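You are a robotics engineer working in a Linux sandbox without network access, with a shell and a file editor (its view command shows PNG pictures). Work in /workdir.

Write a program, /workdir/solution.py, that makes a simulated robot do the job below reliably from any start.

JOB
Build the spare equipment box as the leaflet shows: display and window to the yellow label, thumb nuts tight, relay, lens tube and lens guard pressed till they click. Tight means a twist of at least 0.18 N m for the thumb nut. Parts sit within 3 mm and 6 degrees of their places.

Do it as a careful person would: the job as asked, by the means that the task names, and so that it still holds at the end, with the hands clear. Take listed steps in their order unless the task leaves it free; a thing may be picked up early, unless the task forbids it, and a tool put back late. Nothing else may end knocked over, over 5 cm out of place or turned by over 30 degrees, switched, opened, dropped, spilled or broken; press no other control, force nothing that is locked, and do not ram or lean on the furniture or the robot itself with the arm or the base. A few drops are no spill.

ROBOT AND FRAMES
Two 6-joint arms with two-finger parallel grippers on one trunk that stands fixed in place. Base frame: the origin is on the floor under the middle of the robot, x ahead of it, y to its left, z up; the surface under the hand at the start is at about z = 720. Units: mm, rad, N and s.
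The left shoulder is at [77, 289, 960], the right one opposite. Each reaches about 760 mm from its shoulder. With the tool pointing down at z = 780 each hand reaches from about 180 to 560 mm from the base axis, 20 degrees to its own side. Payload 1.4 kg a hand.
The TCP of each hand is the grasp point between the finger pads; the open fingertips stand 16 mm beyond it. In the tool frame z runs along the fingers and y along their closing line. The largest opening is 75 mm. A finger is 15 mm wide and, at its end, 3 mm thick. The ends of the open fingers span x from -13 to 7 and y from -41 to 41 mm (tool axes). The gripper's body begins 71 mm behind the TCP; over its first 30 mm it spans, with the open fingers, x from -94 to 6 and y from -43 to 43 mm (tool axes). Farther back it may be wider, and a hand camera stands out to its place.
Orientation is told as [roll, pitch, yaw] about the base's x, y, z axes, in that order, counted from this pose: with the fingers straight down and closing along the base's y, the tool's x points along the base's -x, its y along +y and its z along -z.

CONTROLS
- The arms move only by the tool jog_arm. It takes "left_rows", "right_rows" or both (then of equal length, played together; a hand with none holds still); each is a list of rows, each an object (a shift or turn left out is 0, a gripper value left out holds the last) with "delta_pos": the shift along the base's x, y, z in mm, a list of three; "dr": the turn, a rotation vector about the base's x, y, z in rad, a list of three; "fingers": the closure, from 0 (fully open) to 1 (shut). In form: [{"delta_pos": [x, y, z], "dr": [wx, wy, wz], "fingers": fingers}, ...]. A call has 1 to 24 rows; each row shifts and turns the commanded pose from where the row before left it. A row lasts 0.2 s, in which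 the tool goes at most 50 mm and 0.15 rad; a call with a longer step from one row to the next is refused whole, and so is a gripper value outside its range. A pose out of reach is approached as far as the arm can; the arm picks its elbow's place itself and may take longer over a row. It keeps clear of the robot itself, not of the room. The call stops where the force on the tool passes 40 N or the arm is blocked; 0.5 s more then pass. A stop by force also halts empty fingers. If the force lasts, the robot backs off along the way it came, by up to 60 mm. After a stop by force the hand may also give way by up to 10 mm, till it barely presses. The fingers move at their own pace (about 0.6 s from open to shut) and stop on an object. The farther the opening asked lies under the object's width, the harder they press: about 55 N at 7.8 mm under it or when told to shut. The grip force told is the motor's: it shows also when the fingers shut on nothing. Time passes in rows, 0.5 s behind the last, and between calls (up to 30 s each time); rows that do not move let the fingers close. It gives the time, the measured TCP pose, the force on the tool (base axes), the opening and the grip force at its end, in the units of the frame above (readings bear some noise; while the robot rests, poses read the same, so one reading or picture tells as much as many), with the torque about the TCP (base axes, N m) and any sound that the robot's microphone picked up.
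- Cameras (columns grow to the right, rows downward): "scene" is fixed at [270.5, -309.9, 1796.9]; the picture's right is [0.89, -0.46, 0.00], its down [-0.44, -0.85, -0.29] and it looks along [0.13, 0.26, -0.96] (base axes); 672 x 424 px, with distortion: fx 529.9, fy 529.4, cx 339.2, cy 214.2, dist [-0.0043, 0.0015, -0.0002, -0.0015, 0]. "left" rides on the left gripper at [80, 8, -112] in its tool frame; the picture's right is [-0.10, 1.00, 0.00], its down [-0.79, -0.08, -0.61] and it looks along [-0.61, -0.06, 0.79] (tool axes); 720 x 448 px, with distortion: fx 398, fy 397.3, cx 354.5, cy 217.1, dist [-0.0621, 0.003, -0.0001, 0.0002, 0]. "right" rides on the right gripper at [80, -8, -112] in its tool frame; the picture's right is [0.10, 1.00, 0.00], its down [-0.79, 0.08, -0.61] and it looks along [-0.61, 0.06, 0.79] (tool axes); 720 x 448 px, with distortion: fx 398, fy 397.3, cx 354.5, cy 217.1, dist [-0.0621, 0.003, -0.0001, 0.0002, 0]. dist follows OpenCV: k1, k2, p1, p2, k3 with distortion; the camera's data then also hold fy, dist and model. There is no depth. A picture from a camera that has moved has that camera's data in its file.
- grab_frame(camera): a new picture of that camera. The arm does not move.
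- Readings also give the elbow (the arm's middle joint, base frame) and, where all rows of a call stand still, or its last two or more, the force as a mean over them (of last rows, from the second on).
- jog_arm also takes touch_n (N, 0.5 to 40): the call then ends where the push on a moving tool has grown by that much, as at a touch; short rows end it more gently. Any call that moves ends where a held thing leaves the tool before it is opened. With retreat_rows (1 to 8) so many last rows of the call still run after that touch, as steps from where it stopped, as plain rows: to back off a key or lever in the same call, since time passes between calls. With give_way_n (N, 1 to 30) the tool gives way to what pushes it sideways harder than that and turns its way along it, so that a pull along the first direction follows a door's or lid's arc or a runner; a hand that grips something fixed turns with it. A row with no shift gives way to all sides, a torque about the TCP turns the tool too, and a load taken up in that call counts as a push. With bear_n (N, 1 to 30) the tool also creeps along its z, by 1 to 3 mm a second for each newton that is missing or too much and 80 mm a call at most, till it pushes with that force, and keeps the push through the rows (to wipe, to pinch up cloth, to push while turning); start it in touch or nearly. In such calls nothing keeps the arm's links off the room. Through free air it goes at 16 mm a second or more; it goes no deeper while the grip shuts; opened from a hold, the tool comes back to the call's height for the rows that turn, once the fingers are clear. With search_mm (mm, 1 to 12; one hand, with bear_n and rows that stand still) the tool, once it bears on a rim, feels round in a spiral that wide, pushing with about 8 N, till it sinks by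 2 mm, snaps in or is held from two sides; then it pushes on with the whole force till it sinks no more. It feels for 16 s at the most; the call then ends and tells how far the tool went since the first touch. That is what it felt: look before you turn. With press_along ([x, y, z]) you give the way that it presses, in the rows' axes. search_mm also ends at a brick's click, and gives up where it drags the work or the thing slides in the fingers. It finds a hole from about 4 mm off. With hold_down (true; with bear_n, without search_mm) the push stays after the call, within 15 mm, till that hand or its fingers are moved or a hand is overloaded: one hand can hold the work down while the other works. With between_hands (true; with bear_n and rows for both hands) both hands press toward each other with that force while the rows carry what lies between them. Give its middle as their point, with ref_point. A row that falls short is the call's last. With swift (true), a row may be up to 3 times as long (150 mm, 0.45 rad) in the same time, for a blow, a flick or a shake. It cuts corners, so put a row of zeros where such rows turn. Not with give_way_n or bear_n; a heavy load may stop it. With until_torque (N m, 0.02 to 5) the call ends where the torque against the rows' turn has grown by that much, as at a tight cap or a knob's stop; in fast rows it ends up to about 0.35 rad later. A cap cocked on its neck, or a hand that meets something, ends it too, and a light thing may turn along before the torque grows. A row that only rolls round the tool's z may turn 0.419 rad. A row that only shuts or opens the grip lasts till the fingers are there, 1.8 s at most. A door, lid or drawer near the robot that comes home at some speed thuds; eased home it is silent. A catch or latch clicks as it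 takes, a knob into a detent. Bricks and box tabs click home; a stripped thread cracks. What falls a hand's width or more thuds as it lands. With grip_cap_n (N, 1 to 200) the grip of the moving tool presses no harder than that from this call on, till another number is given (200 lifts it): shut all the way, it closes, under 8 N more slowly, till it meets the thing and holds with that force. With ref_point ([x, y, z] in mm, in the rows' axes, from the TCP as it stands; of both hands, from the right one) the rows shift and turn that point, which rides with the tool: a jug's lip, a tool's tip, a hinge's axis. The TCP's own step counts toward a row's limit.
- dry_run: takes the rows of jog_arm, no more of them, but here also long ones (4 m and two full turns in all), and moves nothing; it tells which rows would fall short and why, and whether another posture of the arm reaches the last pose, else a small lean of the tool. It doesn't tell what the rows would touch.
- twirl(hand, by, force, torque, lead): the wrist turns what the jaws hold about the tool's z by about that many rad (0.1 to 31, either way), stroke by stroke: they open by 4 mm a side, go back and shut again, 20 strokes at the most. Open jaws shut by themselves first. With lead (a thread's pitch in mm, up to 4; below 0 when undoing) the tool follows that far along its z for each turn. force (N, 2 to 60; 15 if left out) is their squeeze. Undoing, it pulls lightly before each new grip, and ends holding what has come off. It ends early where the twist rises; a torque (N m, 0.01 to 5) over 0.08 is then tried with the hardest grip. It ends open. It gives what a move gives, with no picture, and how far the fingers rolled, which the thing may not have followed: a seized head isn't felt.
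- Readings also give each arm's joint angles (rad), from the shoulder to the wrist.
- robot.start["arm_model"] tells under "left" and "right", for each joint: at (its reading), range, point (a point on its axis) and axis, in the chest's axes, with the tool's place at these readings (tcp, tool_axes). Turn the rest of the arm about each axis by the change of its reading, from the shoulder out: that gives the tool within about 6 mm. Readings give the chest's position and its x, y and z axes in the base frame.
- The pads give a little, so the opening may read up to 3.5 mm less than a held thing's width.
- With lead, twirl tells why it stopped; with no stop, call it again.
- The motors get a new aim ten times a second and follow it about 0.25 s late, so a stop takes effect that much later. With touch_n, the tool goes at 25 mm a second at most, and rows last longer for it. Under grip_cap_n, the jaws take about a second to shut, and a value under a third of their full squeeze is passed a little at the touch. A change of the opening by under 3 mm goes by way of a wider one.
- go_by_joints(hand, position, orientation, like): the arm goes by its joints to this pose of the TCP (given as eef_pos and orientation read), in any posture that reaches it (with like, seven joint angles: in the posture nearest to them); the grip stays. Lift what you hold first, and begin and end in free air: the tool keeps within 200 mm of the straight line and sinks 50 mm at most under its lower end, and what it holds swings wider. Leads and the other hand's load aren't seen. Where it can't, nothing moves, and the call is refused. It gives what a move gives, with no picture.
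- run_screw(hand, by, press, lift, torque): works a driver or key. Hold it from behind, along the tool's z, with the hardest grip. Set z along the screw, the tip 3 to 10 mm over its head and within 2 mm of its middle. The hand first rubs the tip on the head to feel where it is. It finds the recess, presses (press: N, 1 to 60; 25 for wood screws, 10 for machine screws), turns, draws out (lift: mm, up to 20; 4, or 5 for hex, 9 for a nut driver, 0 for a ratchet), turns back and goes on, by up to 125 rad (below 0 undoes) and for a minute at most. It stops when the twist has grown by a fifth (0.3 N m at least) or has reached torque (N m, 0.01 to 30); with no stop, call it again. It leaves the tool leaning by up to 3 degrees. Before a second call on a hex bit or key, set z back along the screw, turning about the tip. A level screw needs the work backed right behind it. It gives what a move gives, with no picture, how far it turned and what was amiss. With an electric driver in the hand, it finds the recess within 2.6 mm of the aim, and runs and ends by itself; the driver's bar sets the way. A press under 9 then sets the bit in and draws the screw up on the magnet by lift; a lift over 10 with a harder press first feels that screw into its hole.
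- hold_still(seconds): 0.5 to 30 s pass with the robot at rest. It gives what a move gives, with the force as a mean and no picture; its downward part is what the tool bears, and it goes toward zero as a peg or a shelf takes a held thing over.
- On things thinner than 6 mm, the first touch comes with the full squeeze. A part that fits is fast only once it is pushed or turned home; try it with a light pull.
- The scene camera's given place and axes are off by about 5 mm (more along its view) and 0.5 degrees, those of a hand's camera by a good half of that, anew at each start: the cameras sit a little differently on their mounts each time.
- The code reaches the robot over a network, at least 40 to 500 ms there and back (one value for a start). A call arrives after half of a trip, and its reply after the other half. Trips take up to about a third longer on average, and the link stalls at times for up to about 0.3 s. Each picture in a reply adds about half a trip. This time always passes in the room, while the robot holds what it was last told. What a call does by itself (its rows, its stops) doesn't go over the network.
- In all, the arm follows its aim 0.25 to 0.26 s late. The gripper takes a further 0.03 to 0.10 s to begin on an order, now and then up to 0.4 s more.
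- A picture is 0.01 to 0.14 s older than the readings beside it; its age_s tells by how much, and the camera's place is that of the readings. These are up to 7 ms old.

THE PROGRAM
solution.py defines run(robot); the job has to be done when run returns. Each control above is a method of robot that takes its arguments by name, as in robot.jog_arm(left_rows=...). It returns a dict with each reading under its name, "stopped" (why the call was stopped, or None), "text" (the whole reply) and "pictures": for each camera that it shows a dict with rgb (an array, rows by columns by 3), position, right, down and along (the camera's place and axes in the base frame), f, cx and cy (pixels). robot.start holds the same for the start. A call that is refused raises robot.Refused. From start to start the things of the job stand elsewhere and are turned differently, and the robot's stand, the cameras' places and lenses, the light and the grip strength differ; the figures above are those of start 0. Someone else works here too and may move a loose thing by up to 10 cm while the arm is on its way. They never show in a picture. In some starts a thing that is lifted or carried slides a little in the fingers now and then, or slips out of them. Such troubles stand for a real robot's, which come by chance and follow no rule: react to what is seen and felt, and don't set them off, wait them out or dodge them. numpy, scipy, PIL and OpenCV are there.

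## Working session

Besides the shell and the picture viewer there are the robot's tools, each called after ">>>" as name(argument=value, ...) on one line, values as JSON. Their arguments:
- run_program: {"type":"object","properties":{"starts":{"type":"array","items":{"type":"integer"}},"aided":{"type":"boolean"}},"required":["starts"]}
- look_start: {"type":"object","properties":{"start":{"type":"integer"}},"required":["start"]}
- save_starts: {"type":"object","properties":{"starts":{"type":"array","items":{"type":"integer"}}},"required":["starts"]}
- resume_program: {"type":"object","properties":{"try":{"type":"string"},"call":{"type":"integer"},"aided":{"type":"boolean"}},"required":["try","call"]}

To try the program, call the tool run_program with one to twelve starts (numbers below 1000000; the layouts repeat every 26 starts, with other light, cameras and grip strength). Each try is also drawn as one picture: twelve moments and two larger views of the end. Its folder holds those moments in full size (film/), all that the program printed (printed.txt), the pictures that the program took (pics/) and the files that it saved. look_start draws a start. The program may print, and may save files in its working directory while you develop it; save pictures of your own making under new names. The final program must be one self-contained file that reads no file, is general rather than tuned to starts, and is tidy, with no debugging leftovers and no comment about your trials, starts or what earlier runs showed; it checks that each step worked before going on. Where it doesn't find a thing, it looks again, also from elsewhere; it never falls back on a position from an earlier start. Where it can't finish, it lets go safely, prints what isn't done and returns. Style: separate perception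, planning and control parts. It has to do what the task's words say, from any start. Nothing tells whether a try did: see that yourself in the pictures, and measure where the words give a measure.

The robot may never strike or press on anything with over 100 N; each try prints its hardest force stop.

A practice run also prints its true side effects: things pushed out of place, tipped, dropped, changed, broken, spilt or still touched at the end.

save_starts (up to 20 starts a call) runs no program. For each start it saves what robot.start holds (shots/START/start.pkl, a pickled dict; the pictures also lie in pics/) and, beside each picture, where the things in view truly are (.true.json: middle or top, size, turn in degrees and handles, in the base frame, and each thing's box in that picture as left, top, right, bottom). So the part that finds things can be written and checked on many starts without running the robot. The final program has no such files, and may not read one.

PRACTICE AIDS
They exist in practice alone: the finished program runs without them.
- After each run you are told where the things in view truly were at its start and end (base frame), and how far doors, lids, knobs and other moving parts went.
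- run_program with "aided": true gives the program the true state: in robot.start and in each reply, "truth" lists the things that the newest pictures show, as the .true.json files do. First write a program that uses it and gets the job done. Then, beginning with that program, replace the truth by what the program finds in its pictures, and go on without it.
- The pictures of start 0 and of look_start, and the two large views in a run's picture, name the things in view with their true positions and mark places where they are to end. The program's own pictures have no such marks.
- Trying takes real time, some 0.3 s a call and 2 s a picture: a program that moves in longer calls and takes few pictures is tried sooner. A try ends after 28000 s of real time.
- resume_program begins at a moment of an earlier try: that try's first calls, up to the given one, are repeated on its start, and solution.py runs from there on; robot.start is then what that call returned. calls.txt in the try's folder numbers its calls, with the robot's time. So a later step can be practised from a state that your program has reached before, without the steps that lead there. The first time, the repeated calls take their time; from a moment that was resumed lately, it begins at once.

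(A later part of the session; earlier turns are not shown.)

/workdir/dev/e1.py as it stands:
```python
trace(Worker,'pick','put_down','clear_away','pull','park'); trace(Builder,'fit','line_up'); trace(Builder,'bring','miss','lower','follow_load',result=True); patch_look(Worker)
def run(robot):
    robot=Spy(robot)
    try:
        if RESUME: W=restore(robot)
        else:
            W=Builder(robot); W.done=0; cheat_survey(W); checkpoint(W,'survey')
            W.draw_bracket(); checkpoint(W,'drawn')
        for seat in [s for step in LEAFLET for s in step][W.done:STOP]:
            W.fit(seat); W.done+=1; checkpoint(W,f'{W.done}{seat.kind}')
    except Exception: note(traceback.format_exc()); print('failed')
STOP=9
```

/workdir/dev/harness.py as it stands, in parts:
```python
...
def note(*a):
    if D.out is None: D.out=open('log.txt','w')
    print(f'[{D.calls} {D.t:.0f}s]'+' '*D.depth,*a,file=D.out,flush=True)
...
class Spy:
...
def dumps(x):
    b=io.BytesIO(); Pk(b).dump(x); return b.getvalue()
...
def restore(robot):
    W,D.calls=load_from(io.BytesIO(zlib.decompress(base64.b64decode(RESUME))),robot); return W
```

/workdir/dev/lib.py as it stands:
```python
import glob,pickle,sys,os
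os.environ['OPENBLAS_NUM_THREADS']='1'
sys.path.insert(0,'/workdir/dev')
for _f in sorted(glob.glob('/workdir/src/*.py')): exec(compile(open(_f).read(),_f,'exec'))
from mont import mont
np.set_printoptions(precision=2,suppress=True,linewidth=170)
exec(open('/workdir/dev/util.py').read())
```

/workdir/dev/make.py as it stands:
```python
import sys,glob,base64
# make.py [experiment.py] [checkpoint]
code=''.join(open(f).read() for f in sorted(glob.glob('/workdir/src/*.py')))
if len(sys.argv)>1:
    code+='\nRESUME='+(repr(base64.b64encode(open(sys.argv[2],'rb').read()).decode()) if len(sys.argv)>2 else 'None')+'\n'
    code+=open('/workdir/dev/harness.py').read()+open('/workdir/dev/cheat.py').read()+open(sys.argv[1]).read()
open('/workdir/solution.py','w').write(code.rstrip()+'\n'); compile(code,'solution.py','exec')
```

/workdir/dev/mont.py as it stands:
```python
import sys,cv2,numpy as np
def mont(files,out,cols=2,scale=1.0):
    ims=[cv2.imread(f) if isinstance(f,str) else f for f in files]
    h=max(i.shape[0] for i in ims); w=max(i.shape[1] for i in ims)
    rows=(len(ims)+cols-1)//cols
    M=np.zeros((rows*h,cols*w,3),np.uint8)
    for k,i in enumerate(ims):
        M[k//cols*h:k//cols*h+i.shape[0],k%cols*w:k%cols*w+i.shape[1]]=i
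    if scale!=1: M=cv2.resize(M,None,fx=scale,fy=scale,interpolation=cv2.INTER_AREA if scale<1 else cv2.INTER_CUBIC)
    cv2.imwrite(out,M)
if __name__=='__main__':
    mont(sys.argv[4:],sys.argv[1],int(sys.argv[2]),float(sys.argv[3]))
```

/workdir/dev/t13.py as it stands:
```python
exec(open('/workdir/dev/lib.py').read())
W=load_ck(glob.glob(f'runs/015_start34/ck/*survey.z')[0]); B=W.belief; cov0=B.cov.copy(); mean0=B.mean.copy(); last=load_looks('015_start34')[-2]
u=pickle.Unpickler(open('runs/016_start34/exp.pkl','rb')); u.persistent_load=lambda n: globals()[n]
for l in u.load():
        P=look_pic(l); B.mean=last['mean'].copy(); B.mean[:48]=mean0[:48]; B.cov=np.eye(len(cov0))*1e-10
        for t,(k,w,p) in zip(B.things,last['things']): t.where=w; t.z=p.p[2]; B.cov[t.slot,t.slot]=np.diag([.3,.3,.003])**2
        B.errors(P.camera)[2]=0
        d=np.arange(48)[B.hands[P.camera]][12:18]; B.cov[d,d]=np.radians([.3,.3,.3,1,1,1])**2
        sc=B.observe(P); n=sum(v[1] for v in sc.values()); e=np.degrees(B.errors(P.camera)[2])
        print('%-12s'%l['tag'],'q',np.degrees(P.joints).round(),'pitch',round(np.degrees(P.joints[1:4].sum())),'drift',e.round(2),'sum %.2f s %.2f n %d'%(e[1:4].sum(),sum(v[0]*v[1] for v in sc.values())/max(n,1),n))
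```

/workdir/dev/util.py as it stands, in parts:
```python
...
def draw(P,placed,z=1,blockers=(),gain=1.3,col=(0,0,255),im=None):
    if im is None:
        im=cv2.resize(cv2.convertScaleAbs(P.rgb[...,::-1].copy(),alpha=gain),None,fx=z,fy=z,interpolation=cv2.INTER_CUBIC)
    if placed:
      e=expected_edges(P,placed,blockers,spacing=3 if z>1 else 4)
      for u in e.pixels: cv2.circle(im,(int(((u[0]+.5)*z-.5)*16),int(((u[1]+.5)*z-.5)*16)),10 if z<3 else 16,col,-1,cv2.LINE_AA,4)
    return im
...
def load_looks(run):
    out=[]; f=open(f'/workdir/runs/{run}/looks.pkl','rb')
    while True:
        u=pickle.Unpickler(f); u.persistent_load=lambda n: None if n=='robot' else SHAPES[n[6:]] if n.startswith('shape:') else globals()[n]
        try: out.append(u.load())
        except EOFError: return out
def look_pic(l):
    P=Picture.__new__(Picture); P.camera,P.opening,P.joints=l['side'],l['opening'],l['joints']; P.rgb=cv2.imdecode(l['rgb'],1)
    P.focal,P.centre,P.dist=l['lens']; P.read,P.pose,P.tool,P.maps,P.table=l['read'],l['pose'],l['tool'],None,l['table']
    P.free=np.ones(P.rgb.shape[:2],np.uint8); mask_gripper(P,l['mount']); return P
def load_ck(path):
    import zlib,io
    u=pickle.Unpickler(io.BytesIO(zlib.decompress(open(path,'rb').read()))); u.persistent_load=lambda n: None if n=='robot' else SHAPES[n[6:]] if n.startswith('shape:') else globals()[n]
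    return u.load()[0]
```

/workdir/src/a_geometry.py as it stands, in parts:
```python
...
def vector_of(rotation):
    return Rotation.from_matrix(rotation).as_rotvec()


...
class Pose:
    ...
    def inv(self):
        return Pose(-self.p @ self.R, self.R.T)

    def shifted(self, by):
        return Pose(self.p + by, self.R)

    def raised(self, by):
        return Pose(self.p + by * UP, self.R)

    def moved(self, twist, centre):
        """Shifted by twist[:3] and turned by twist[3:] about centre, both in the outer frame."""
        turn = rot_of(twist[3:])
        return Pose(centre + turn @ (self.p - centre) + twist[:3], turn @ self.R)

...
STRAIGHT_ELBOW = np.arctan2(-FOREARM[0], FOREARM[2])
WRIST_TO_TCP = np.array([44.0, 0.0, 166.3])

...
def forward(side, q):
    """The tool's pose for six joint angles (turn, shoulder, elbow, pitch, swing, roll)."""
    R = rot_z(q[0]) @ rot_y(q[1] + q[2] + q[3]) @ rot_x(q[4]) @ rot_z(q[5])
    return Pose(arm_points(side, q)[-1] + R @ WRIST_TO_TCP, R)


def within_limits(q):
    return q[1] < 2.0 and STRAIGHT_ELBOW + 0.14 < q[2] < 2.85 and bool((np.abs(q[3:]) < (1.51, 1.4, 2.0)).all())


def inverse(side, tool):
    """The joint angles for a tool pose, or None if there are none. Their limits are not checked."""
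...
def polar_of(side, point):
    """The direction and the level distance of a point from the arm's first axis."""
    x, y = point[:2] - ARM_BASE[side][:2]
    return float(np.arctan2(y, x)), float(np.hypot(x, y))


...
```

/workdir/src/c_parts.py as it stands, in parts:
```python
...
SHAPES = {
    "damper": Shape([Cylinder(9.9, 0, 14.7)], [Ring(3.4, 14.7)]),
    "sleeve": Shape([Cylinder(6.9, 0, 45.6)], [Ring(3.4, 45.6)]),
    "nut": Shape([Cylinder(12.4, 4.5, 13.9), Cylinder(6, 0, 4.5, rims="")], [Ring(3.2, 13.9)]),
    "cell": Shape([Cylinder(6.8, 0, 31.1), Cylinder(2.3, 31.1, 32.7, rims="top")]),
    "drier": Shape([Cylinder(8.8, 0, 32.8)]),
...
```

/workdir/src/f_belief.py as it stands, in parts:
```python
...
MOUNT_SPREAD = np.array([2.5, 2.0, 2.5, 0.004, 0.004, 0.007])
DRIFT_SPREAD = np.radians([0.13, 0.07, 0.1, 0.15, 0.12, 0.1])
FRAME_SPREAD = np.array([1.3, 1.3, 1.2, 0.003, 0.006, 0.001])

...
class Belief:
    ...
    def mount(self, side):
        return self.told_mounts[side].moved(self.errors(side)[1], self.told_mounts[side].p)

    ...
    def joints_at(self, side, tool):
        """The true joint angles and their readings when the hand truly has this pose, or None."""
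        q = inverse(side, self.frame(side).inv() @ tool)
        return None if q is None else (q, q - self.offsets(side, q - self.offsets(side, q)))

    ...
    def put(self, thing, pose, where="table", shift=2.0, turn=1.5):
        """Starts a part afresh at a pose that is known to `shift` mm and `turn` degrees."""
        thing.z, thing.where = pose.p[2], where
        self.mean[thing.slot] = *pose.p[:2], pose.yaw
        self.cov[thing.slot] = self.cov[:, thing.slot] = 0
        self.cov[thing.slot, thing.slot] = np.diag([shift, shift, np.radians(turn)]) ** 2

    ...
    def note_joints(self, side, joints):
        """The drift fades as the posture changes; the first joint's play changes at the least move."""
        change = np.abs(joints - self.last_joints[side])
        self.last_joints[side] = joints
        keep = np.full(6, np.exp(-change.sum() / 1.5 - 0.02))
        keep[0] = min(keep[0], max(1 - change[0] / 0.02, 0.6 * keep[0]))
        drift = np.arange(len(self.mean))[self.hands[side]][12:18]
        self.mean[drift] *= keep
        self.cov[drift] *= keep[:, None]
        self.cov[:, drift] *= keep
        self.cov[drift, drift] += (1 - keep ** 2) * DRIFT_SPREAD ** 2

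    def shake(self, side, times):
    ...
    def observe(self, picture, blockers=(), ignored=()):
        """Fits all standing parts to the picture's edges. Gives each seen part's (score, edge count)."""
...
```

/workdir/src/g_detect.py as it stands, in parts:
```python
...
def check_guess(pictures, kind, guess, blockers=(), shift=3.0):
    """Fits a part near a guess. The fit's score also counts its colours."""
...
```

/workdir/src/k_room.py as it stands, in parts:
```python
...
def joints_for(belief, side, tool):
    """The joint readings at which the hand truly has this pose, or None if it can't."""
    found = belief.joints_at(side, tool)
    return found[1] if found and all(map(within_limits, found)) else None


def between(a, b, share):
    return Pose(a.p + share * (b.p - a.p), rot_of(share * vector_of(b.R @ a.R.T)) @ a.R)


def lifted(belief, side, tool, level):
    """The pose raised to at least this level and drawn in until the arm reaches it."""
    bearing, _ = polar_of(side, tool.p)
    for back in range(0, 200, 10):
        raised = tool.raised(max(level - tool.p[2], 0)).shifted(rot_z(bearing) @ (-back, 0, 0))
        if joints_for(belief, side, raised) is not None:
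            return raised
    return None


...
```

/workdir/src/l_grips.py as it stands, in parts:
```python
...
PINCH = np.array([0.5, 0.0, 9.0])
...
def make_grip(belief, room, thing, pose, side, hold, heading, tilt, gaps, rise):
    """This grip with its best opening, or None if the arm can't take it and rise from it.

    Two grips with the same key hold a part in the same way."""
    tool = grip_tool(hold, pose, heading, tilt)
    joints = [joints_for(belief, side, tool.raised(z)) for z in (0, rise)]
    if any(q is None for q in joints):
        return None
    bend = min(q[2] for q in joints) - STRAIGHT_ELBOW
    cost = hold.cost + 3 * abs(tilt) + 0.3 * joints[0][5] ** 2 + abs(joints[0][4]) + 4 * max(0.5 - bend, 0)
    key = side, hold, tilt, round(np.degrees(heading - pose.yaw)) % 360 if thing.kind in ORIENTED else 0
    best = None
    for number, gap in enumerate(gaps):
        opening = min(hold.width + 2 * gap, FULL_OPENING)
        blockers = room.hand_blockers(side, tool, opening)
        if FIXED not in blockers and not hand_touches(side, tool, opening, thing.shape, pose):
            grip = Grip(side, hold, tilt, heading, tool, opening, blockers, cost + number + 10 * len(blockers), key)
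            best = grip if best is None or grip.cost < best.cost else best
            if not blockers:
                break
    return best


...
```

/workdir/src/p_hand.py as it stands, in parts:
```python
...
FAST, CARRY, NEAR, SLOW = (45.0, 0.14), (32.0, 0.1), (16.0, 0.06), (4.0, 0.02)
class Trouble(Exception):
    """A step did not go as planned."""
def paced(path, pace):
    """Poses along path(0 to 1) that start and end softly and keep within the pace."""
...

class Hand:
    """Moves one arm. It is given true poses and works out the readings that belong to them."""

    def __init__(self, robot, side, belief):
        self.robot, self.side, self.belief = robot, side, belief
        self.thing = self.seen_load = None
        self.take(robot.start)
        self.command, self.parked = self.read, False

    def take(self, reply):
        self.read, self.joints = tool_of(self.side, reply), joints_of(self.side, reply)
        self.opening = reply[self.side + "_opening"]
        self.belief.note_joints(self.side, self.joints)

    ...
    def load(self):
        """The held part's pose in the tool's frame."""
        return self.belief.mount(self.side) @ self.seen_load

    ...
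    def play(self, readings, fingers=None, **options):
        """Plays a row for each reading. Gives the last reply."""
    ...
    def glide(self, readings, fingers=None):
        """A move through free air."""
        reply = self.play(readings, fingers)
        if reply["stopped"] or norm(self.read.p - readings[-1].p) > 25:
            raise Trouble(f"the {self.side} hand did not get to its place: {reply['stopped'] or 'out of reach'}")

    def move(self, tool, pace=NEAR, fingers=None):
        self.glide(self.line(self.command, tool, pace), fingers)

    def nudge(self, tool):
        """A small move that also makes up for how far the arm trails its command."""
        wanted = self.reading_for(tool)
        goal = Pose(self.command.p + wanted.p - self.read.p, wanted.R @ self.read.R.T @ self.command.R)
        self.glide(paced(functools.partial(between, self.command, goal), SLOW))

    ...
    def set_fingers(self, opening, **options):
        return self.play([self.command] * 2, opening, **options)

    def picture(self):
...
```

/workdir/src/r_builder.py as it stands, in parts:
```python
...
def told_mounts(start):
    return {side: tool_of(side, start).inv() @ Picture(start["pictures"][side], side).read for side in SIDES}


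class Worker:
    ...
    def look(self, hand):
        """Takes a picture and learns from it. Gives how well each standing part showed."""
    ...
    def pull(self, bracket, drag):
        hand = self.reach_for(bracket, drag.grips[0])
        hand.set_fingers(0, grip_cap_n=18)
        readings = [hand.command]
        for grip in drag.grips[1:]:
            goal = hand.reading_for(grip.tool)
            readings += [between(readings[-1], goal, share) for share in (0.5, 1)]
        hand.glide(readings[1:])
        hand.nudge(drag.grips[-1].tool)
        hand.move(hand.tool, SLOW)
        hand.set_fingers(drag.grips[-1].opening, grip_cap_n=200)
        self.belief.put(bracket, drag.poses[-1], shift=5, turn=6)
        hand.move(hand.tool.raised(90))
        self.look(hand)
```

```bash
cd /workdir; cut -c1-330 runs/016_start34/log.txt; python - <<'E'
exec(open('/workdir/dev/lib.py').read())
W=load_ck(glob.glob(f'runs/015_start34/ck/*survey.z')[0]); B=W.belief
u=pickle.Unpickler(open('runs/016_start34/exp.pkl','rb')); u.persistent_load=lambda n: globals()[n]
import json
ages=[json.load(open(f))['age_s'] for f in sorted(glob.glob('runs/016_start34/pics/*left.json'))][-26:]
for l,a in zip(u.load(),ages):
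    tool=l['read']@B.told_mounts['left'].inv(); f=forward('left',l['joints'])
    print(l['tag'],tool.p,(tool.p-f.p),np.degrees(vector_of(tool.R@f.R.T)),a)
E
```

```text
[56 174s]   ~ hold_ r 0  {'seconds': np.int64(2)} at [214.6, -488.6, 980.7] F [-0.3, -0.2, 1.0] op 29.8  
[58 175s]   ~ jog_a l 2 [10.1 -7.2  1. ]  at [499.2, -2.1, 883.1] F [8.3, -4.8, 0.1] op 24.9  
[60 176s]   ~ jog_a l 2 [10.3 -7.3  1.6]  at [509.7, -9.0, 884.1] F [-7.0, 5.2, -0.8] op 24.9  
[62 178s]   ~ jog_a l 3 [ 20.4 -14.5   5.2]  at [529.4, -23.0, 890.5] F [7.6, -5.9, 0.9] op 24.9  
[64 180s]   ~ jog_a l 4 [ 26.3 -18.7  10.9]  at [556.5, -42.0, 901.0] F [5.8, -2.7, 0.1] op 24.9  
[66 181s]   ~ jog_a l 4 [-26.3  18.7 -10.9]  at [530.4, -24.5, 892.9] F [-8.1, 5.8, -1.2] op 24.9  
[68 183s]   ~ jog_a l 3 [-20.4  14.5  -5.2]  at [509.6, -9.0, 885.0] F [-6.4, 4.5, -1.7] op 24.9  
[70 184s]   ~ jog_a l 3 [-20.7  14.7  -2.5]  at [488.9, 5.6, 881.5] F [4.4, -3.0, 1.2] op 24.9  
[72 185s]   ~ jog_a l 2 [-13.9   9.9  -0.2]  at [475.5, 15.7, 883.5] F [-5.6, 4.2, -0.4] op 24.9  
[74 186s]   ~ jog_a l 2 [-13.9   9.9   1. ]  at [477.7, 13.6, 883.8] F [-6.7, 4.3, -2.8] op 24.9  
[76 188s]   ~ jog_a l 4 [ 27.8 -19.7  -0.8]  at [489.4, 5.3, 883.3] F [6.4, -4.7, -0.4] op 24.9  
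[78 189s]   ~ jog_a l 1 [-5.   3.5 -5.6]  at [482.0, 10.0, 874.9] F [8.0, -4.8, 0.7] op 24.9  
[80 190s]   ~ jog_a l 2 [-8.   5.7 -6.6]  at [477.3, 14.2, 870.8] F [5.4, -3.8, 0.6] op 24.9  
[82 192s]   ~ jog_a l 3 [-17.6  12.5 -11.7]  at [458.4, 27.5, 858.0] F [6.9, -5.5, -0.6] op 24.9  
[84 193s]   ~ jog_a l 3 [ 17.6 -12.5  11.7]  at [475.8, 14.6, 871.1] F [-7.2, 5.6, -0.8] op 24.9  
[86 195s]   ~ jog_a l 3 [12.9 -9.2 12.2]  at [491.7, 3.7, 885.2] F [-6.1, 4.8, -0.5] op 24.9  
[88 197s]   ~ jog_a l 6 [-30.5  21.7 -23.9]  at [459.3, 26.5, 859.1] F [6.8, -5.1, -0.7] op 24.9  
[90 198s]   ~ jog_a l 3 [-17.4  12.3  -0.1]  at [440.9, 39.2, 857.1] F [4.9, -3.4, 0.0] op 24.9  
[92 200s]   ~ jog_a l 3 [-17.3  12.3   1.8]  at [423.3, 52.2, 860.8] F [-2.7, 2.1, -1.4] op 24.9  
[94 201s]   ~ jog_a l 3 [-17.1  12.2   3.6]  at [407.2, 63.8, 863.9] F [3.9, -2.3, 0.3] op 24.9  
[96 202s]   ~ jog_a l 3 [-16.8  11.9   5.5]  at [389.4, 75.7, 870.4] F [-3.2, 1.1, -0.9] op 24.9  
[98 204s]   ~ jog_a l 5 [ 33.9 -24.1  -9.1]  at [423.6, 52.7, 859.5] F [-0.7, 0.9, -0.6] op 24.9  
[100 206s]   ~ jog_a l 5 [ 34.7 -24.6  -1.7]  at [458.0, 27.7, 859.0] F [-3.6, 2.5, -0.9] op 24.9  
[102 209s]   ~ jog_a l 9 [-129.8  209.9  -56.9]  at [327.4, 236.7, 801.4] F [3.7, -1.5, -1.6] op 24.9  
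[104 212s]   ~ jog_a l 13 [ 160.3 -231.5   80.8]  at [488.0, 6.8, 881.2] F [-3.2, 3.2, -2.3] op 24.9  
same [488.42   7.45 879.75] [2.07 0.12 0.96] [-0.16 -0.25  0.02] 0.034
same2 [488.69   6.87 880.13] [ 2.34 -0.46  1.34] [-0.26 -0.37  0.01] 0.048
j4 -3 [500.03  -0.72 881.97] [ 0.86  1.02 -1.09] [ 0.16  0.08 -0.07] 0.021
j4 -6 [510.98  -8.63 884.4 ] [1.21 0.53 0.03] [ 0.   -0.03  0.02] 0.029
j4 -12 [530.37 -22.25 889.26] [ 0.89  0.61 -1.23] [ 0.13  0.07 -0.09] 0.025
j4 -20 [556.93 -40.91 898.86] [ 0.7   0.97 -2.56] [ 0.24  0.21 -0.01] 0.048
j4 -12 [531.38 -23.69 892.21] [ 1.4   1.34 -0.54] [0.13 0.03 0.07] 0.031
j4 -6 [510.9   -8.54 884.3 ] [ 0.95  0.86 -1.18] [ 0.12  0.14 -0.01] 0.038
j4 0 [490.04   6.29 880.75] [ 0.63  0.68 -0.47] [ 0.07  0.1  -0.07] 0.044
j4 4 [476.86  16.62 883.52] [1.22 0.49 0.07] [ 0.02 -0.04 -0.05] 0.018
j4 8 [478.59  14.28 883.38] [1.43 1.1  0.04] [ 0.   -0.    0.07] 0.039
j4 0 [489.86   6.11 882.13] [ 0.77  1.54 -0.96] [ 0.17  0.18 -0.  ] 0.035
elbow 10 [482.83  11.43 872.69] [ 1.35  1.43 -1.9 ] [0.17 0.16 0.01] 0.019
elbow 20 [477.31  15.59 869.29] [-0.06  1.41 -1.69] [ 0.25  0.29 -0.06] 0.046
elbow 35 [459.16  28.24 857.21] [ 0.72  0.61 -1.06] [ 0.1   0.11 -0.04] 0.02
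elbow 20 [476.7   15.14 870.48] [ 0.93  1.06 -0.62] [0.12 0.11 0.02] 0.04
elbow 0 [492.28   4.71 884.19] [ 0.12  1.05 -1.57] [ 0.25  0.28 -0.12] 0.037
bent j4 0 [460.46  27.47 858.4 ] [ 1.5   1.39 -0.69] [0.08 0.05 0.11] 0.019
bent j4 5 [441.81  40.17 856.8 ] [ 1.    1.14 -0.77] [0.08 0.07 0.01] 0.026
bent j4 10 [424.63  53.35 860.57] [ 1.38  1.01 -0.15] [ 0.04 -0.01  0.08] 0.032
bent j4 15 [407.66  64.8  863.74] [ 0.79  1.13 -0.23] [ 0.03  0.11 -0.01] 0.029
bent j4 20 [390.21  76.61 870.51] [ 0.75  1.22 -0.1 ] [0.07 0.11 0.04] 0.046
bent j4 10 [424.56  53.4  859.53] [ 0.7   0.77 -0.5 ] [ 0.03  0.13 -0.08] 0.042
bent j4 0 [459.32  28.1  858.73] [ 1.37  0.9  -0.88] [0.06 0.09 0.04] 0.048
home [327.67 237.28 801.29] [0.72 0.29 0.01] [ 0.05 -0.04  0.04] 0.018
again [489.44   7.4  881.34] [0.99 0.55 0.29] [ 0.04 -0.   -0.09] 0.034
```

```bash
cd /workdir; python - <<'E'
exec(open('/workdir/dev/lib.py').read())
u=pickle.Unpickler(open('runs/016_start34/exp.pkl','rb')); u.persistent_load=lambda n: globals()[n]
L=u.load(); last=load_looks('015_start34')[-2]
placed=[(SHAPES[k],p) for k,w,p in last['things'] if w=='table']
ims=[draw(look_pic(L[i]),placed) for i in (11,12,13,16)]
cv2.imwrite('view/a.png',np.vstack([np.hstack(ims[:2]),np.hstack(ims[2:])]))
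E
```

```text
(no output)
```

View /workdir/view/a.png

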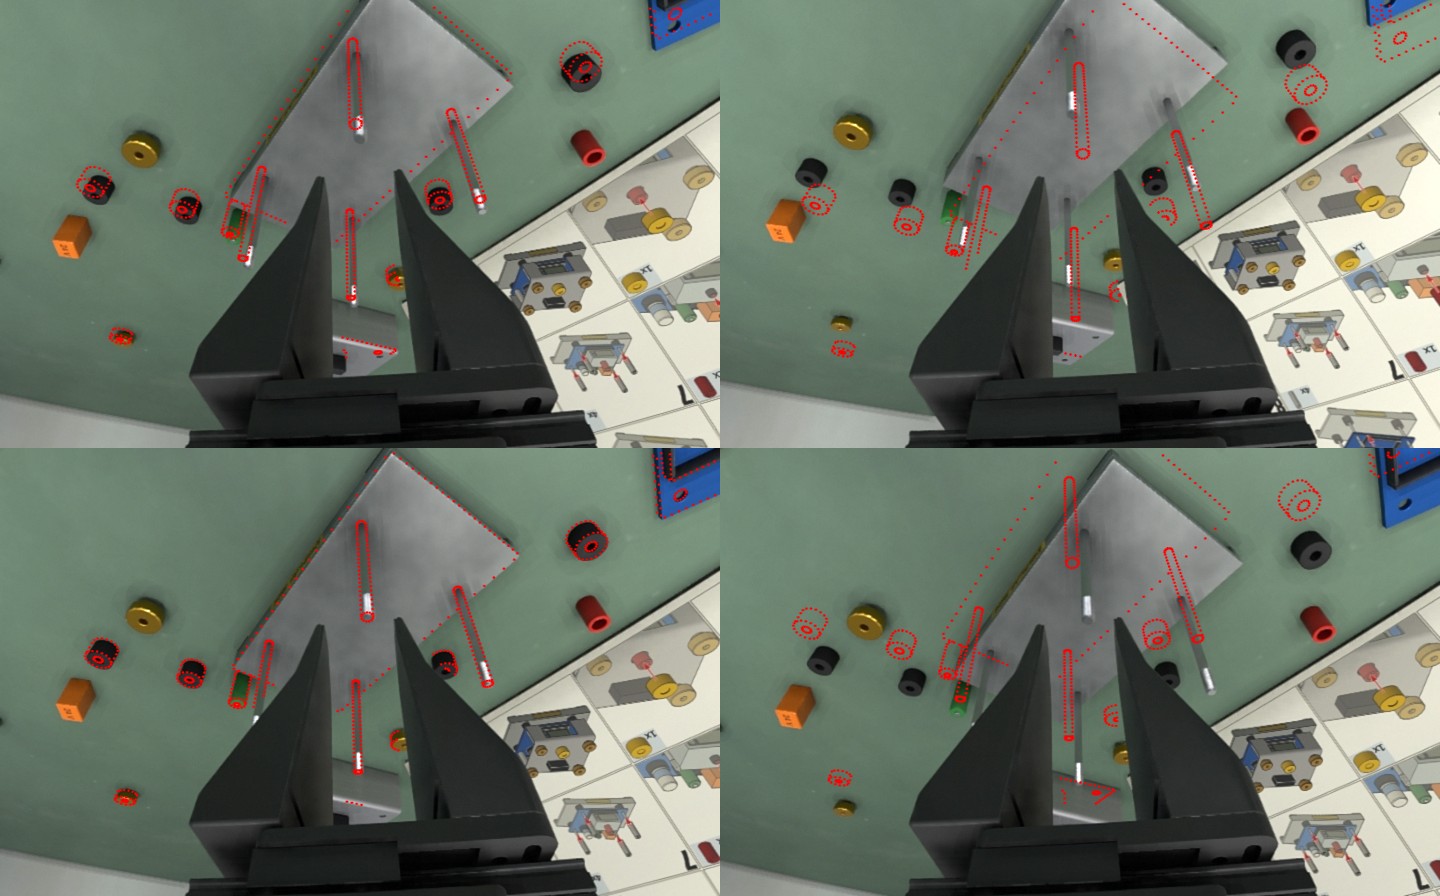

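```bash
cd /workdir; python - <<'E'
import pickle
st=pickle.load(open('shots/0/start.pkl','rb'))
for k,v in st['arm_model']['left'].items(): print(k,v)
E
cat > dev/e2.py <<'E'
def run(robot):
    robot=Spy(robot); W=restore(robot); h=W.hands['left']; h.take(robot.start); h.command=h.read; out=[]
    def shot(tag):
        P=h.picture(); out.append(dict(tag=tag,side='left',rgb=cv2.imencode('.png',P.rgb)[1],lens=(P.focal,P.centre,P.dist),read=P.read,pose=P.pose,tool=P.tool,joints=P.joints,opening=P.opening,mount=W.belief.mount('left'),table=None))
    q0=h.joints.copy()
    def go(q,tag,pace=NEAR,n=3):
        a=inverse('left',h.command); r=h.play(paced(lambda s: forward('left',a+s*(np.radians(q)-a)),pace)); note(r['text'].replace('\n',' | ')[-900:]); shot(tag)
        for k in range(n-1): h.take(robot.hold_still(seconds=0.5+k)); note(np.degrees(h.joints),h.read.p); shot('  wait')
    base=np.degrees(q0)+[0,-4,0,-12,0,0]
    E=lambda e: base+[0,-e*.45,e,-e*.55,0,0]
    go(E(0),'base',n=1); go(E(10),'elbow 10'); go(E(20),'elbow 20',n=1); go(E(-3),'elbow -3'); go(E(35),'elbow 35')
    go(E(-3),'slow -3',(2,0.01),2); go(E(10),'slow 10',(2,0.01),2); go(E(5),'fast 5',n=2); go(E(15),'fast 15',n=2)
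    open('exp.pkl','wb').write(dumps(out))
E
python dev/make.py dev/e2.py runs/015_start34/ck/*survey.z
```

```text
at [0.56618, 0.31922, 0.0, 1.43396, 1.38632, 1.56347, 0.562]
range [[-2.58309, 3.01942], [-1.53589, 2.05949], [0.0, 0.0], [0.03491, 3.05433], [-1.53589, 1.53589], [0.03491, 3.10669], [-2.05949, 2.05949]]
point [[60.0, 300.0, -40.9], [76.9, 289.2, 0.0], [76.9, 289.2, 0.0], [146.8, 244.8, 250.7], [359.3, 109.7, 265.2], [392.8, 88.5, 191.3], [359.4, 109.4, 155.9]]
axis [[0.0, 0.0, -1.0], [0.5365, 0.8439, 0.0], [0.0, 0.0, 0.0], [0.5365, 0.8439, 0.0], [0.5365, 0.8439, 0.0], [0.8439, -0.5365, 0.0022], [0.0021, 0.0073, 1.0]]
slides [False, False, False, False, False, False, False]
tcp [315.1, 108.6, 25.0]
tool_axes [[-1.0, 0.0043, 0.002], [0.0043, 1.0, -0.0074], [-0.0021, -0.0073, -1.0]]
```

>>> resume_program(try="015_start34", call=107)

```text
start 34: the program ran to its end; ended at 212 s after 40 calls; force stops 0; side effects: none; picture: runs/017_start34/film.png
truly, at the start (base frame, mm): stud bracket middle [530.0, -42.0, 771.0], turned -90.0 degrees; damper middle [619.0, 88.0, 727.0], turned 91.0 degrees; spacer sleeve middle [395.0, 16.0, 743.0], turned 44.0 degrees; damper middle [392.0, -69.0, 727.0], turned -102.0 degrees; spacer sleeve middle [400.0, 270.0, 743.0], turned -139.0 degrees; damper middle [626.0, -51.0, 727.0], turned 18.0 degrees; spacer sleeve middle [468.0, 144.0, 743.0], turned 178.0 degrees; damper middle [455.0, -182.0, 727.0], turned 33.0 degrees; spacer sleeve middle [449.0, 46.0, 743.0], turned -103.0 degrees; carrier plate middle [603.0, 202.0, 727.0], turned -22.0 degrees; spare gauge middle [272.0, -303.0, 741.0], turned -82.0 degrees; backup cell middle [496.0, -167.0, 737.0], turned -57.0 degrees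; drier cartridge middle [390.0, 228.0, 737.0], turned -18.0 degrees; hood middle [664.0, -298.0, 755.0], turned 7.0 degrees; thumb nut middle [674.0, -159.0, 727.0], turned 109.0 degrees; thumb nut middle [301.0, -380.0, 727.0], turned 97.0 degrees
truly, at the end (base frame, mm): stud bracket middle [530.0, -42.0, 771.0], turned -90.0 degrees; damper middle [619.0, 88.0, 727.0], turned 91.0 degrees; spacer sleeve middle [338.0, 184.0, 743.0], turned 61.0 degrees; damper middle [386.0, -200.0, 727.0], turned -121.0 degrees; spacer sleeve middle [400.0, 270.0, 743.0], turned -139.0 degrees; damper middle [626.0, -51.0, 727.0], turned 18.0 degrees; spacer sleeve middle [468.0, 144.0, 743.0], turned 178.0 degrees; damper middle [455.0, -182.0, 727.0], turned 33.0 degrees; spacer sleeve middle [326.0, 244.0, 743.0], turned -82.0 degrees; carrier plate middle [603.0, 202.0, 727.0], turned -22.0 degrees; spare gauge middle [272.0, -303.0, 741.0], turned -82.0 degrees; backup cell middle [496.0, -167.0, 737.0], turned -57.0 degrees; drier cartridge middle [390.0, 228.0, 737.0], turned -18.0 degrees; hood middle [664.0, -298.0, 755.0], turned 7.0 degrees; thumb nut middle [674.0, -159.0, 727.0], turned 109.0 degrees; thumb nut middle [301.0, -380.0, 727.0], turned 97.0 degrees
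```

```bash
cd /workdir; sed -i 's/016_start34/017_start34/; s/np.radians(\[.3,.3,.3,1,1,1\])/np.radians([.3,.7,2,1,.3,.3])/' dev/t13.py; python dev/t13.py; cut -c1-900 runs/017_start34/log.txt | head -14
```

```text
base         q [-35.  61.  27.  63.   1.  14.] pitch 150 drift [ 0.16 -1.69  3.38 -1.36  0.14  0.2 ] sum 0.34 s 0.70 n 546
elbow 10     q [-35.  57.  36.  58.   1.  14.] pitch 151 drift [ 0.08 -0.84 -0.32 -0.75 -0.06  0.08] sum -1.92 s 0.71 n 544
  wait       q [-35.  56.  37.  58.   1.  14.] pitch 151 drift [ 0.04 -0.58  1.24 -0.53  0.01  0.06] sum 0.14 s 0.74 n 550
  wait       q [-35.  56.  37.  58.   1.  14.] pitch 151 drift [ 0.02 -0.58  1.23 -0.51 -0.01  0.06] sum 0.15 s 0.74 n 550
elbow 20     q [-35.  52.  47.  52.   1.  14.] pitch 151 drift [ 0.01 -0.08  0.26 -0.08 -0.02  0.03] sum 0.10 s 0.75 n 565
elbow -3     q [-35.  62.  24.  64.   1.  14.] pitch 149 drift [ 0.08 -1.41  7.01 -1.18  0.11  0.16] sum 4.42 s 0.74 n 559
  wait       q [-35.  62.  23.  64.   1.  14.] pitch 150 drift [ 0.12 -1.8   3.37 -0.91  0.05  0.27] sum 0.65 s 0.67 n 546
  wait       q [-35.  62.  23.  64.   1.  14.] pitch 150 drift [ 0.1  -1.67  3.07 -0.72  0.01  0.27] sum 0.68 s 0.66 n 545
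elbow 35     q [-35.  45.  62.  43.   1.  13.] pitch 150 drift [ 0.03 -0.11 -2.53 -0.21 -0.03  0.07] sum -2.86 s 0.74 n 571
  wait       q [-35.  45.  63.  43.   1.  14.] pitch 151 drift [-0.03  0.07 -0.07  0.08 -0.08  0.03] sum 0.08 s 0.74 n 597
  wait       q [-35.  45.  63.  43.   1.  14.] pitch 151 drift [-0.03  0.06 -0.05  0.08 -0.08  0.03] sum 0.09 s 0.74 n 597
slow -3      q [-35.  62.  24.  64.   1.  14.] pitch 150 drift [ 0.13 -1.77  3.39 -0.98  0.1   0.32] sum 0.64 s 0.67 n 546
  wait       q [-35.  62.  23.  64.   1.  14.] pitch 150 drift [ 0.13 -1.71  3.26 -0.92  0.11  0.32] sum 0.64 s 0.67 n 546
slow 10      q [-35.  56.  37.  57.   1.  14.] pitch 151 drift [-0.02 -0.47  1.08 -0.49  0.04  0.08] sum 0.13 s 0.75 n 551
  wait       q [-35.  56.  37.  57.   1.  14.] pitch 151 drift [-0.03 -0.45  1.05 -0.48  0.04  0.07] sum 0.12 s 0.73 n 551
fast 5       q [-36.  58.  33.  59.   1.  14.] pitch 151 drift [ 0.07 -0.86  1.84 -0.76  0.05  0.04] sum 0.22 s 0.72 n 555
  wait       q [-35.  58.  33.  59.   1.  14.] pitch 151 drift [ 0.08 -0.86  1.78 -0.74  0.04  0.06] sum 0.19 s 0.73 n 555
fast 15      q [-35.  54.  43.  54.   1.  14.] pitch 151 drift [ 0.05 -0.26  0.61 -0.24 -0.01  0.02] sum 0.11 s 0.75 n 553
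  wait       q [-35.  54.  43.  54.   1.  14.] pitch 151 drift [ 0.06 -0.26  0.58 -0.21  0.    0.03] sum 0.11 s 0.75 n 553
[55 173s]   ~ jog_a l 7 [ 43.9 -31.3  46. ]  at [533.6, -25.0, 927.9] F [-6.4, 4.4, -1.6] op 24.7  
[55 173s] t: 173.1 | left_eef_pos: [533.6, -25.0, 927.9] | left_orientation: [0.122, -0.503, -0.886] | left_ft_force: [-6.4, 4.4, -1.6] | left_moment: [0.01, -0.01, 0.0] | left_opening: 24.7 | left_grip_force: 0.1 | left_joint angles: [0.616, 1.061, 0.0, 0.471, 1.094, 1.56, -0.237] | left_elbow: [264.4, 158.5, 1088.1] | right_eef_pos: [214.8, -488.8, 980.7] | right_orientation: [-0.052, 0.038, -0.871] | right_ft_force: [-0.4, -0.3, 0.4] | right_moment: [0.01, 0.0, -0.03] | right_opening: 29.6 | right_grip_force: 0.1 | right_joint angles: [-0.852, 0.094, 0.0, 1.731, 1.354, 1.621, 0.019] | right_elbow: [92.0, -334.8, 1223.3] | left joints allow a turn about the tool's z of: [1.745, -2.269] | chest position: [-0.1, -0.1, 960.1] | chest axes: [[1.0, 0.0, 0.0], [0.0, 1.0, 0.0], [0.0, 0.0, 1.0]]
[57 174s]   ~ jog_a l 1 [-4.6  3.3 -6. ]  at [526.4, -21.0, 920.8] F [6.8, -5.8, 1.5] op 24.7  
[57 174s] t: 174.1 | left_eef_pos: [526.4, -21.0, 920.8] | left_orientation: [0.119, -0.488, -0.887] | left_ft_force: [6.8, -5.8, 1.5] | left_moment: [0.03, -0.01, 0.02] | left_opening: 24.7 | left_grip_force: 0.1 | left_joint angles: [0.618, 0.988, 0.0, 0.637, 1.016, 1.562, -0.236] | left_elbow: [254.0, 160.0, 1101.7] | right_eef_pos: [214.8, -488.8, 980.7] | right_orientation: [-0.052, 0.038, -0.871] | right_ft_force: [0.6, -1.1, 0.0] | right_moment: [-0.02, 0.03, 0.0] | right_opening: 29.6 | right_grip_force: 0.1 | right_joint angles: [-0.852, 0.094, 0.0, 1.731, 1.354, 1.621, 0.019] | right_elbow: [92.0, -334.8, 1223.3] | left joints allow a turn about the tool's z of: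 [1.745, -2.269] | chest position: [-0.1, -0.1, 960.1] | chest axes: [[1.0, 0.0, 0.0], [0.0, 1.0, 0.0], [0.0, 0.0, 1.0]]
[59 175s]   ~ hold_ r 0  {'seconds': np.float64(0.5)} at [214.8, -488.8, 980.7] F [0.6, -0.5, -0.4] op 29.6  
[59 175s] [-35.4  56.4  37.   57.5   0.5  13.5] [528.2 -21.6 920.9]
[61 178s]   ~ hold_ r 0  {'seconds': np.float64(1.5)} at [214.8, -488.8, 980.7] F [0.3, -0.5, -0.1] op 29.6  
[61 178s] [-35.4  56.4  37.   57.5   0.5  13.5] [528.2 -21.6 920.9]
[63 179s]   ~ jog_a l 2 [-7.6  5.4 -7.3]  at [520.1, -16.0, 913.8] F [7.8, -5.6, 1.3] op 24.7  
[63 179s] t: 178.9 | left_eef_pos: [520.1, -16.0, 913.8] | left_orientation: [0.12, -0.496, -0.887] | left_ft_force: [7.8, -5.6, 1.3] | left_moment: [0.07, 0.01, 0.03] | left_opening: 24.7 | left_grip_force: 0.0 | left_joint angles: [0.618, 0.902, 0.0, 0.824, 0.908, 1.562, -0.236] | left_elbow: [246.5, 167.2, 1127.0] | right_eef_pos: [214.8, -488.8, 980.7] | right_orientation: [-0.052, 0.037, -0.871] | right_ft_force: [0.4, 0.2, 0.5] | right_moment: [0.0, 0.0, 0.01] | right_opening: 29.6 | right_grip_force: 0.1 | right_joint angles: [-0.852, 0.094, 0.0, 1.731, 1.354, 1.621, 0.019] | right_elbow: [92.0, -334.8, 1223.3] | left joints allow a turn about the tool's z of: [1.745, -2.269] | chest position: [-0.1, -0.1, 960.1] | chest axes: [[1.0, 0.0, 0.0], [0.0, 1.0, 0.0], [0.0, 0.0, 1.0]]
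[65 180s]   ~ jog_a l 3 [13.  -9.3 14.8]  at [536.5, -27.6, 934.5] F [-5.2, 4.4, -1.4] op 24.7  
[65 180s] t: 180.4 | left_eef_pos: [536.5, -27.6, 934.5] | left_orientation: [0.129, -0.52, -0.89] | left_ft_force: [-5.2, 4.4, -1.4] | left_moment: [-0.04, -0.05, -0.02] | left_opening: 24.7 | left_grip_force: 0.0 | left_joint angles: [0.618, 1.08, 0.0, 0.414, 1.114, 1.562, -0.236] | left_elbow: [266.0, 154.3, 1082.8] | right_eef_pos: [214.8, -488.8, 980.7] | right_orientation: [-0.052, 0.037, -0.871] | right_ft_force: [-0.3, -0.5, -0.3] | right_moment: [0.0, -0.05, 0.01] | right_opening: 29.6 | right_grip_force: 0.0 | right_joint angles: [-0.852, 0.094, 0.0, 1.731, 1.354, 1.621, 0.019] | right_elbow: [92.0, -334.8, 1223.3] | left joints allow a turn about the tool's z of: [1.745, -2.269] | chest position: [-0.1, -0.1, 960.1] | chest axes: [[1.0, 0.0, 0.0], [0.0, 1.0, 0.0], [0.0, 0.0, 1.0]]
[67 182s]   ~ hold_ r 0  {'seconds': np.float64(0.5)} at [214.8, -488.8, 980.7] F [-0.2, 0.2, -0.2] op 29.6  
[67 182s] [-35.4  62.2  23.4  64.3   0.5  13.5] [535.  -27.  932.5]
```

```bash
cd /workdir
python - <<'E'
import re
def sub(f,a,b):
    s=open(f).read(); assert s.count(a)==1,(f,a,s.count(a)); open(f,'w').write(s.replace(a,b))
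sub('src/a_geometry.py',"(np.abs(q[3:]) < (1.51, 1.4, 2.0))","(np.abs(q[3:]) < (1.44, 1.4, 2.0))")
sub('src/a_geometry.py',"WRIST_TO_TCP =","EASY_ELBOW = STRAIGHT_ELBOW + 0.38\nWRIST_TO_TCP =")
sub('src/k_room.py','''    """The pose raised to at least this level and drawn in until the arm reaches it."""
    bearing, _ = polar_of(side, tool.p)
''','''    """The pose raised to at least this level and drawn in until the arm reaches it with no less ease."""
    bearing, _ = polar_of(side, tool.p)
    found = belief.joints_at(side, tool)
    elbow = min(EASY_ELBOW, found[1][2] - 0.03) if found else EASY_ELBOW
''')
sub('src/k_room.py','''        if joints_for(belief, side, raised) is not None:
            return raised''','''        joints = joints_for(belief, side, raised)
        if joints is not None and joints[2] > elbow:
            return raised''')
sub('src/l_grips.py',"4 * max(0.5 - bend, 0)","6 * max(0.55 - bend, 0)")
sub('src/f_belief.py',"        self.cov[drift, drift] += (1 - keep ** 2) * DRIFT_SPREAD ** 2\n","        spread = DRIFT_SPREAD + STRETCHED_SPREAD * np.clip((EASY_ELBOW + 0.15 - joints[2]) / 0.3, 0, 1)\n        self.cov[drift, drift] += (1 - keep ** 2) * spread ** 2\n")
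sub('src/f_belief.py',"DRIFT_SPREAD = np.radians([0.13, 0.07, 0.1, 0.15, 0.12, 0.1])\n","DRIFT_SPREAD = np.radians([0.13, 0.12, 0.15, 0.2, 0.12, 0.1])\nSTRETCHED_SPREAD = np.radians([0, 0.3, 0.5, 0.4, 0, 0])\n")
sub('src/p_hand.py','''        """A move through free air."""
        reply = self.play(readings, fingers)
''','''        """A move through free air. A stretched arm is moved gently and given time to come to rest."""
        reply = self.play(eased(self.side, [self.command, *readings]), fingers)
''')
sub('src/p_hand.py','''class Hand:''','''def eased(side, readings):
    """The readings after the first, with more rows wherever a nearly straight elbow would turn fast."""
    joints = [inverse(side, reading) for reading in readings]
    elbows = [STRAIGHT_ELBOW if q is None else q[2] for q in joints]
    rows = []
    for a, b, before, after in zip(readings, readings[1:], elbows, elbows[1:]):
        count = int(abs(after - before) / 0.05) + 1 if min(before, after) < EASY_ELBOW else 1
        rows += [between(a, b, (n + 1) / count) for n in range(count)]
    return rows + rows[-1:] * 2 * (min(elbows[-6:]) < EASY_ELBOW)


class Hand:''')
sub('src/r_builder.py','''        hand.glide(readings[1:])
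        hand.nudge(drag.grips[-1].tool)
        hand.move(hand.tool, SLOW)
        hand.set_fingers(drag.grips[-1].opening, grip_cap_n=200)
        self.belief.put(bracket, drag.poses[-1], shift=5, turn=6)
        hand.move(hand.tool.raised(90))
        self.look(hand)
''','''        if not hand.play(eased(hand.side, readings))["stopped"]:
            behind = np.clip((readings[-1].p - hand.read.p) * (1, 1, 0), -25, 25)
            hand.play([hand.command.shifted(behind * share) for share in (0.25, 0.5, 0.75, 1)])
        hand.move(hand.tool, SLOW)
        hand.set_fingers(drag.grips[-1].opening, grip_cap_n=200)
        stud, pose = np.array([*drag.grips[0].hold.at, 0]), drag.poses[-1]
        pose = pose.shifted((hand.tool(PINCH) - pose(stud)) * (1, 1, 0))
        bracket.where = "lost"
        hand.move(hand.tool.raised(90))
        picture, _ = self.look(hand)
        guesses = [pose.moved(np.array([0, 0, 0, 0, 0, turn]), pose(stud)) for turn in np.radians(np.arange(-20, 21, 5))]
        fit = max((check_guess([picture], "bracket", guess) for guess in guesses), key=lambda fit: fit.weight)
        if fit.score < 0.3:
            raise Trouble("the bracket is not where it was drawn to")
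        self.belief.put(bracket, fit.pose)
        self.belief.observe(picture)
''')
E
python dev/make.py dev/e1.py
```

```text
(no output)
```

>>> run_program(starts=[28,51,34], aided=true)

```text
start 28: the program ran to its end; ended at 0 s after 0 calls; force stops 0; side effects: none; picture: runs/018_start28/film.png
truly, at the start (base frame, mm): stud bracket middle [597.0, -18.0, 771.0], turned -145.0 degrees; damper middle [323.0, 281.0, 727.0], turned 72.0 degrees; spacer sleeve middle [446.0, 238.0, 743.0], turned -166.0 degrees; damper middle [332.0, 14.0, 727.0], turned 136.0 degrees; spacer sleeve middle [483.0, 117.0, 743.0], turned -41.0 degrees; damper middle [372.0, 285.0, 727.0], turned 72.0 degrees; spacer sleeve middle [452.0, 4.0, 743.0], turned -157.0 degrees; damper middle [326.0, -100.0, 727.0], turned 75.0 degrees; spacer sleeve middle [646.0, 136.0, 743.0], turned 175.0 degrees; carrier plate middle [596.0, 250.0, 727.0], turned -94.0 degrees; spare gauge middle [596.0, -362.0, 741.0], turned -98.0 degrees; backup cell middle [537.0, 113.0, 737.0], turned 34.0 degrees; drier cartridge middle [404.0, 46.0, 737.0], turned 73.0 degrees; hood middle [572.0, -215.0, 755.0], turned -174.0 degrees; thumb nut middle [410.0, -9.0, 727.0], turned 175.0 degrees; thumb nut middle [435.0, -159.0, 727.0], turned -21.0 degrees
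truly, at the end (base frame, mm): stud bracket middle [597.0, -18.0, 771.0], turned -145.0 degrees; damper middle [323.0, 281.0, 727.0], turned 72.0 degrees; spacer sleeve middle [446.0, 238.0, 743.0], turned -166.0 degrees; damper middle [332.0, 14.0, 727.0], turned 136.0 degrees; spacer sleeve middle [483.0, 117.0, 743.0], turned -41.0 degrees; damper middle [372.0, 285.0, 727.0], turned 72.0 degrees; spacer sleeve middle [452.0, 4.0, 743.0], turned -157.0 degrees; damper middle [326.0, -100.0, 727.0], turned 75.0 degrees; spacer sleeve middle [646.0, 136.0, 743.0], turned 175.0 degrees; carrier plate middle [596.0, 250.0, 727.0], turned -94.0 degrees; spare gauge middle [596.0, -362.0, 741.0], turned -98.0 degrees; backup cell middle [537.0, 113.0, 737.0], turned 34.0 degrees; drier cartridge middle [404.0, 46.0, 737.0], turned 73.0 degrees; hood middle [572.0, -215.0, 755.0], turned -174.0 degrees; thumb nut middle [410.0, -9.0, 727.0], turned 175.0 degrees; thumb nut middle [435.0, -159.0, 727.0], turned -21.0 degrees
failed

start 51: the program ran to its end; ended at 0 s after 0 calls; force stops 0; side effects: none; picture: runs/018_start51/film.png
truly, at the start (base frame, mm): stud bracket middle [519.0, 12.0, 771.0], turned 91.0 degrees; damper middle [294.0, 110.0, 727.0], turned -154.0 degrees; spacer sleeve middle [753.0, 295.0, 743.0], turned 145.0 degrees; damper middle [434.0, 60.0, 727.0], turned 104.0 degrees; spacer sleeve middle [644.0, 138.0, 743.0], turned 22.0 degrees; damper middle [499.0, 143.0, 727.0], turned 157.0 degrees; spacer sleeve middle [421.0, -51.0, 743.0], turned -104.0 degrees; damper middle [407.0, 133.0, 727.0], turned -25.0 degrees; spacer sleeve middle [410.0, 295.0, 743.0], turned 150.0 degrees; carrier plate middle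 [638.0, 248.0, 727.0], turned -96.0 degrees; spare gauge middle [363.0, -229.0, 741.0], turned -75.0 degrees; backup cell middle [472.0, 288.0, 737.0], turned -175.0 degrees; drier cartridge middle [723.0, -51.0, 737.0], turned 87.0 degrees; hood middle [585.0, -226.0, 755.0], turned -91.0 degrees; thumb nut middle [466.0, -136.0, 727.0], turned -133.0 degrees; thumb nut middle [332.0, -42.0, 727.0], turned -60.0 degrees
truly, at the end (base frame, mm): stud bracket middle [519.0, 12.0, 771.0], turned 91.0 degrees; damper middle [294.0, 110.0, 727.0], turned -154.0 degrees; spacer sleeve middle [753.0, 295.0, 743.0], turned 145.0 degrees; damper middle [434.0, 60.0, 727.0], turned 104.0 degrees; spacer sleeve middle [644.0, 138.0, 743.0], turned 22.0 degrees; damper middle [499.0, 143.0, 727.0], turned 157.0 degrees; spacer sleeve middle [421.0, -51.0, 743.0], turned -104.0 degrees; damper middle [407.0, 133.0, 727.0], turned -25.0 degrees; spacer sleeve middle [410.0, 295.0, 743.0], turned 150.0 degrees; carrier plate middle [638.0, 248.0, 727.0], turned -96.0 degrees; spare gauge middle [363.0, -229.0, 741.0], turned -75.0 degrees; backup cell middle [472.0, 288.0, 737.0], turned -175.0 degrees; drier cartridge middle [723.0, -51.0, 737.0], turned 87.0 degrees; hood middle [585.0, -226.0, 755.0], turned -91.0 degrees; thumb nut middle [466.0, -136.0, 727.0], turned -133.0 degrees; thumb nut middle [332.0, -42.0, 727.0], turned -60.0 degrees
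failed

start 34: the program ran to its end; ended at 0 s after 0 calls; force stops 0; side effects: none; picture: runs/018_start34/film.png
truly, at the start (base frame, mm): stud bracket middle [530.0, -42.0, 771.0], turned -90.0 degrees; damper middle [619.0, 88.0, 727.0], turned 91.0 degrees; spacer sleeve middle [395.0, 16.0, 743.0], turned 44.0 degrees; damper middle [392.0, -69.0, 727.0], turned -102.0 degrees; spacer sleeve middle [400.0, 270.0, 743.0], turned -139.0 degrees; damper middle [626.0, -51.0, 727.0], turned 18.0 degrees; spacer sleeve middle [468.0, 144.0, 743.0], turned 178.0 degrees; damper middle [455.0, -182.0, 727.0], turned 33.0 degrees; spacer sleeve middle [449.0, 46.0, 743.0], turned -103.0 degrees; carrier plate middle [603.0, 202.0, 727.0], turned -22.0 degrees; spare gauge middle [272.0, -303.0, 741.0], turned -82.0 degrees; backup cell middle [496.0, -167.0, 737.0], turned -57.0 degrees; drier cartridge middle [390.0, 228.0, 737.0], turned -18.0 degrees; hood middle [664.0, -298.0, 755.0], turned 7.0 degrees; thumb nut middle [674.0, -159.0, 727.0], turned 109.0 degrees; thumb nut middle [301.0, -380.0, 727.0], turned 97.0 degrees
truly, at the end (base frame, mm): stud bracket middle [530.0, -42.0, 771.0], turned -90.0 degrees; damper middle [619.0, 88.0, 727.0], turned 91.0 degrees; spacer sleeve middle [395.0, 16.0, 743.0], turned 44.0 degrees; damper middle [392.0, -69.0, 727.0], turned -102.0 degrees; spacer sleeve middle [400.0, 270.0, 743.0], turned -139.0 degrees; damper middle [626.0, -51.0, 727.0], turned 18.0 degrees; spacer sleeve middle [468.0, 144.0, 743.0], turned 178.0 degrees; damper middle [455.0, -182.0, 727.0], turned 33.0 degrees; spacer sleeve middle [449.0, 46.0, 743.0], turned -103.0 degrees; carrier plate middle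 [603.0, 202.0, 727.0], turned -22.0 degrees; spare gauge middle [272.0, -303.0, 741.0], turned -82.0 degrees; backup cell middle [496.0, -167.0, 737.0], turned -57.0 degrees; drier cartridge middle [390.0, 228.0, 737.0], turned -18.0 degrees; hood middle [664.0, -298.0, 755.0], turned 7.0 degrees; thumb nut middle [674.0, -159.0, 727.0], turned 109.0 degrees; thumb nut middle [301.0, -380.0, 727.0], turned 97.0 degrees
failed
```

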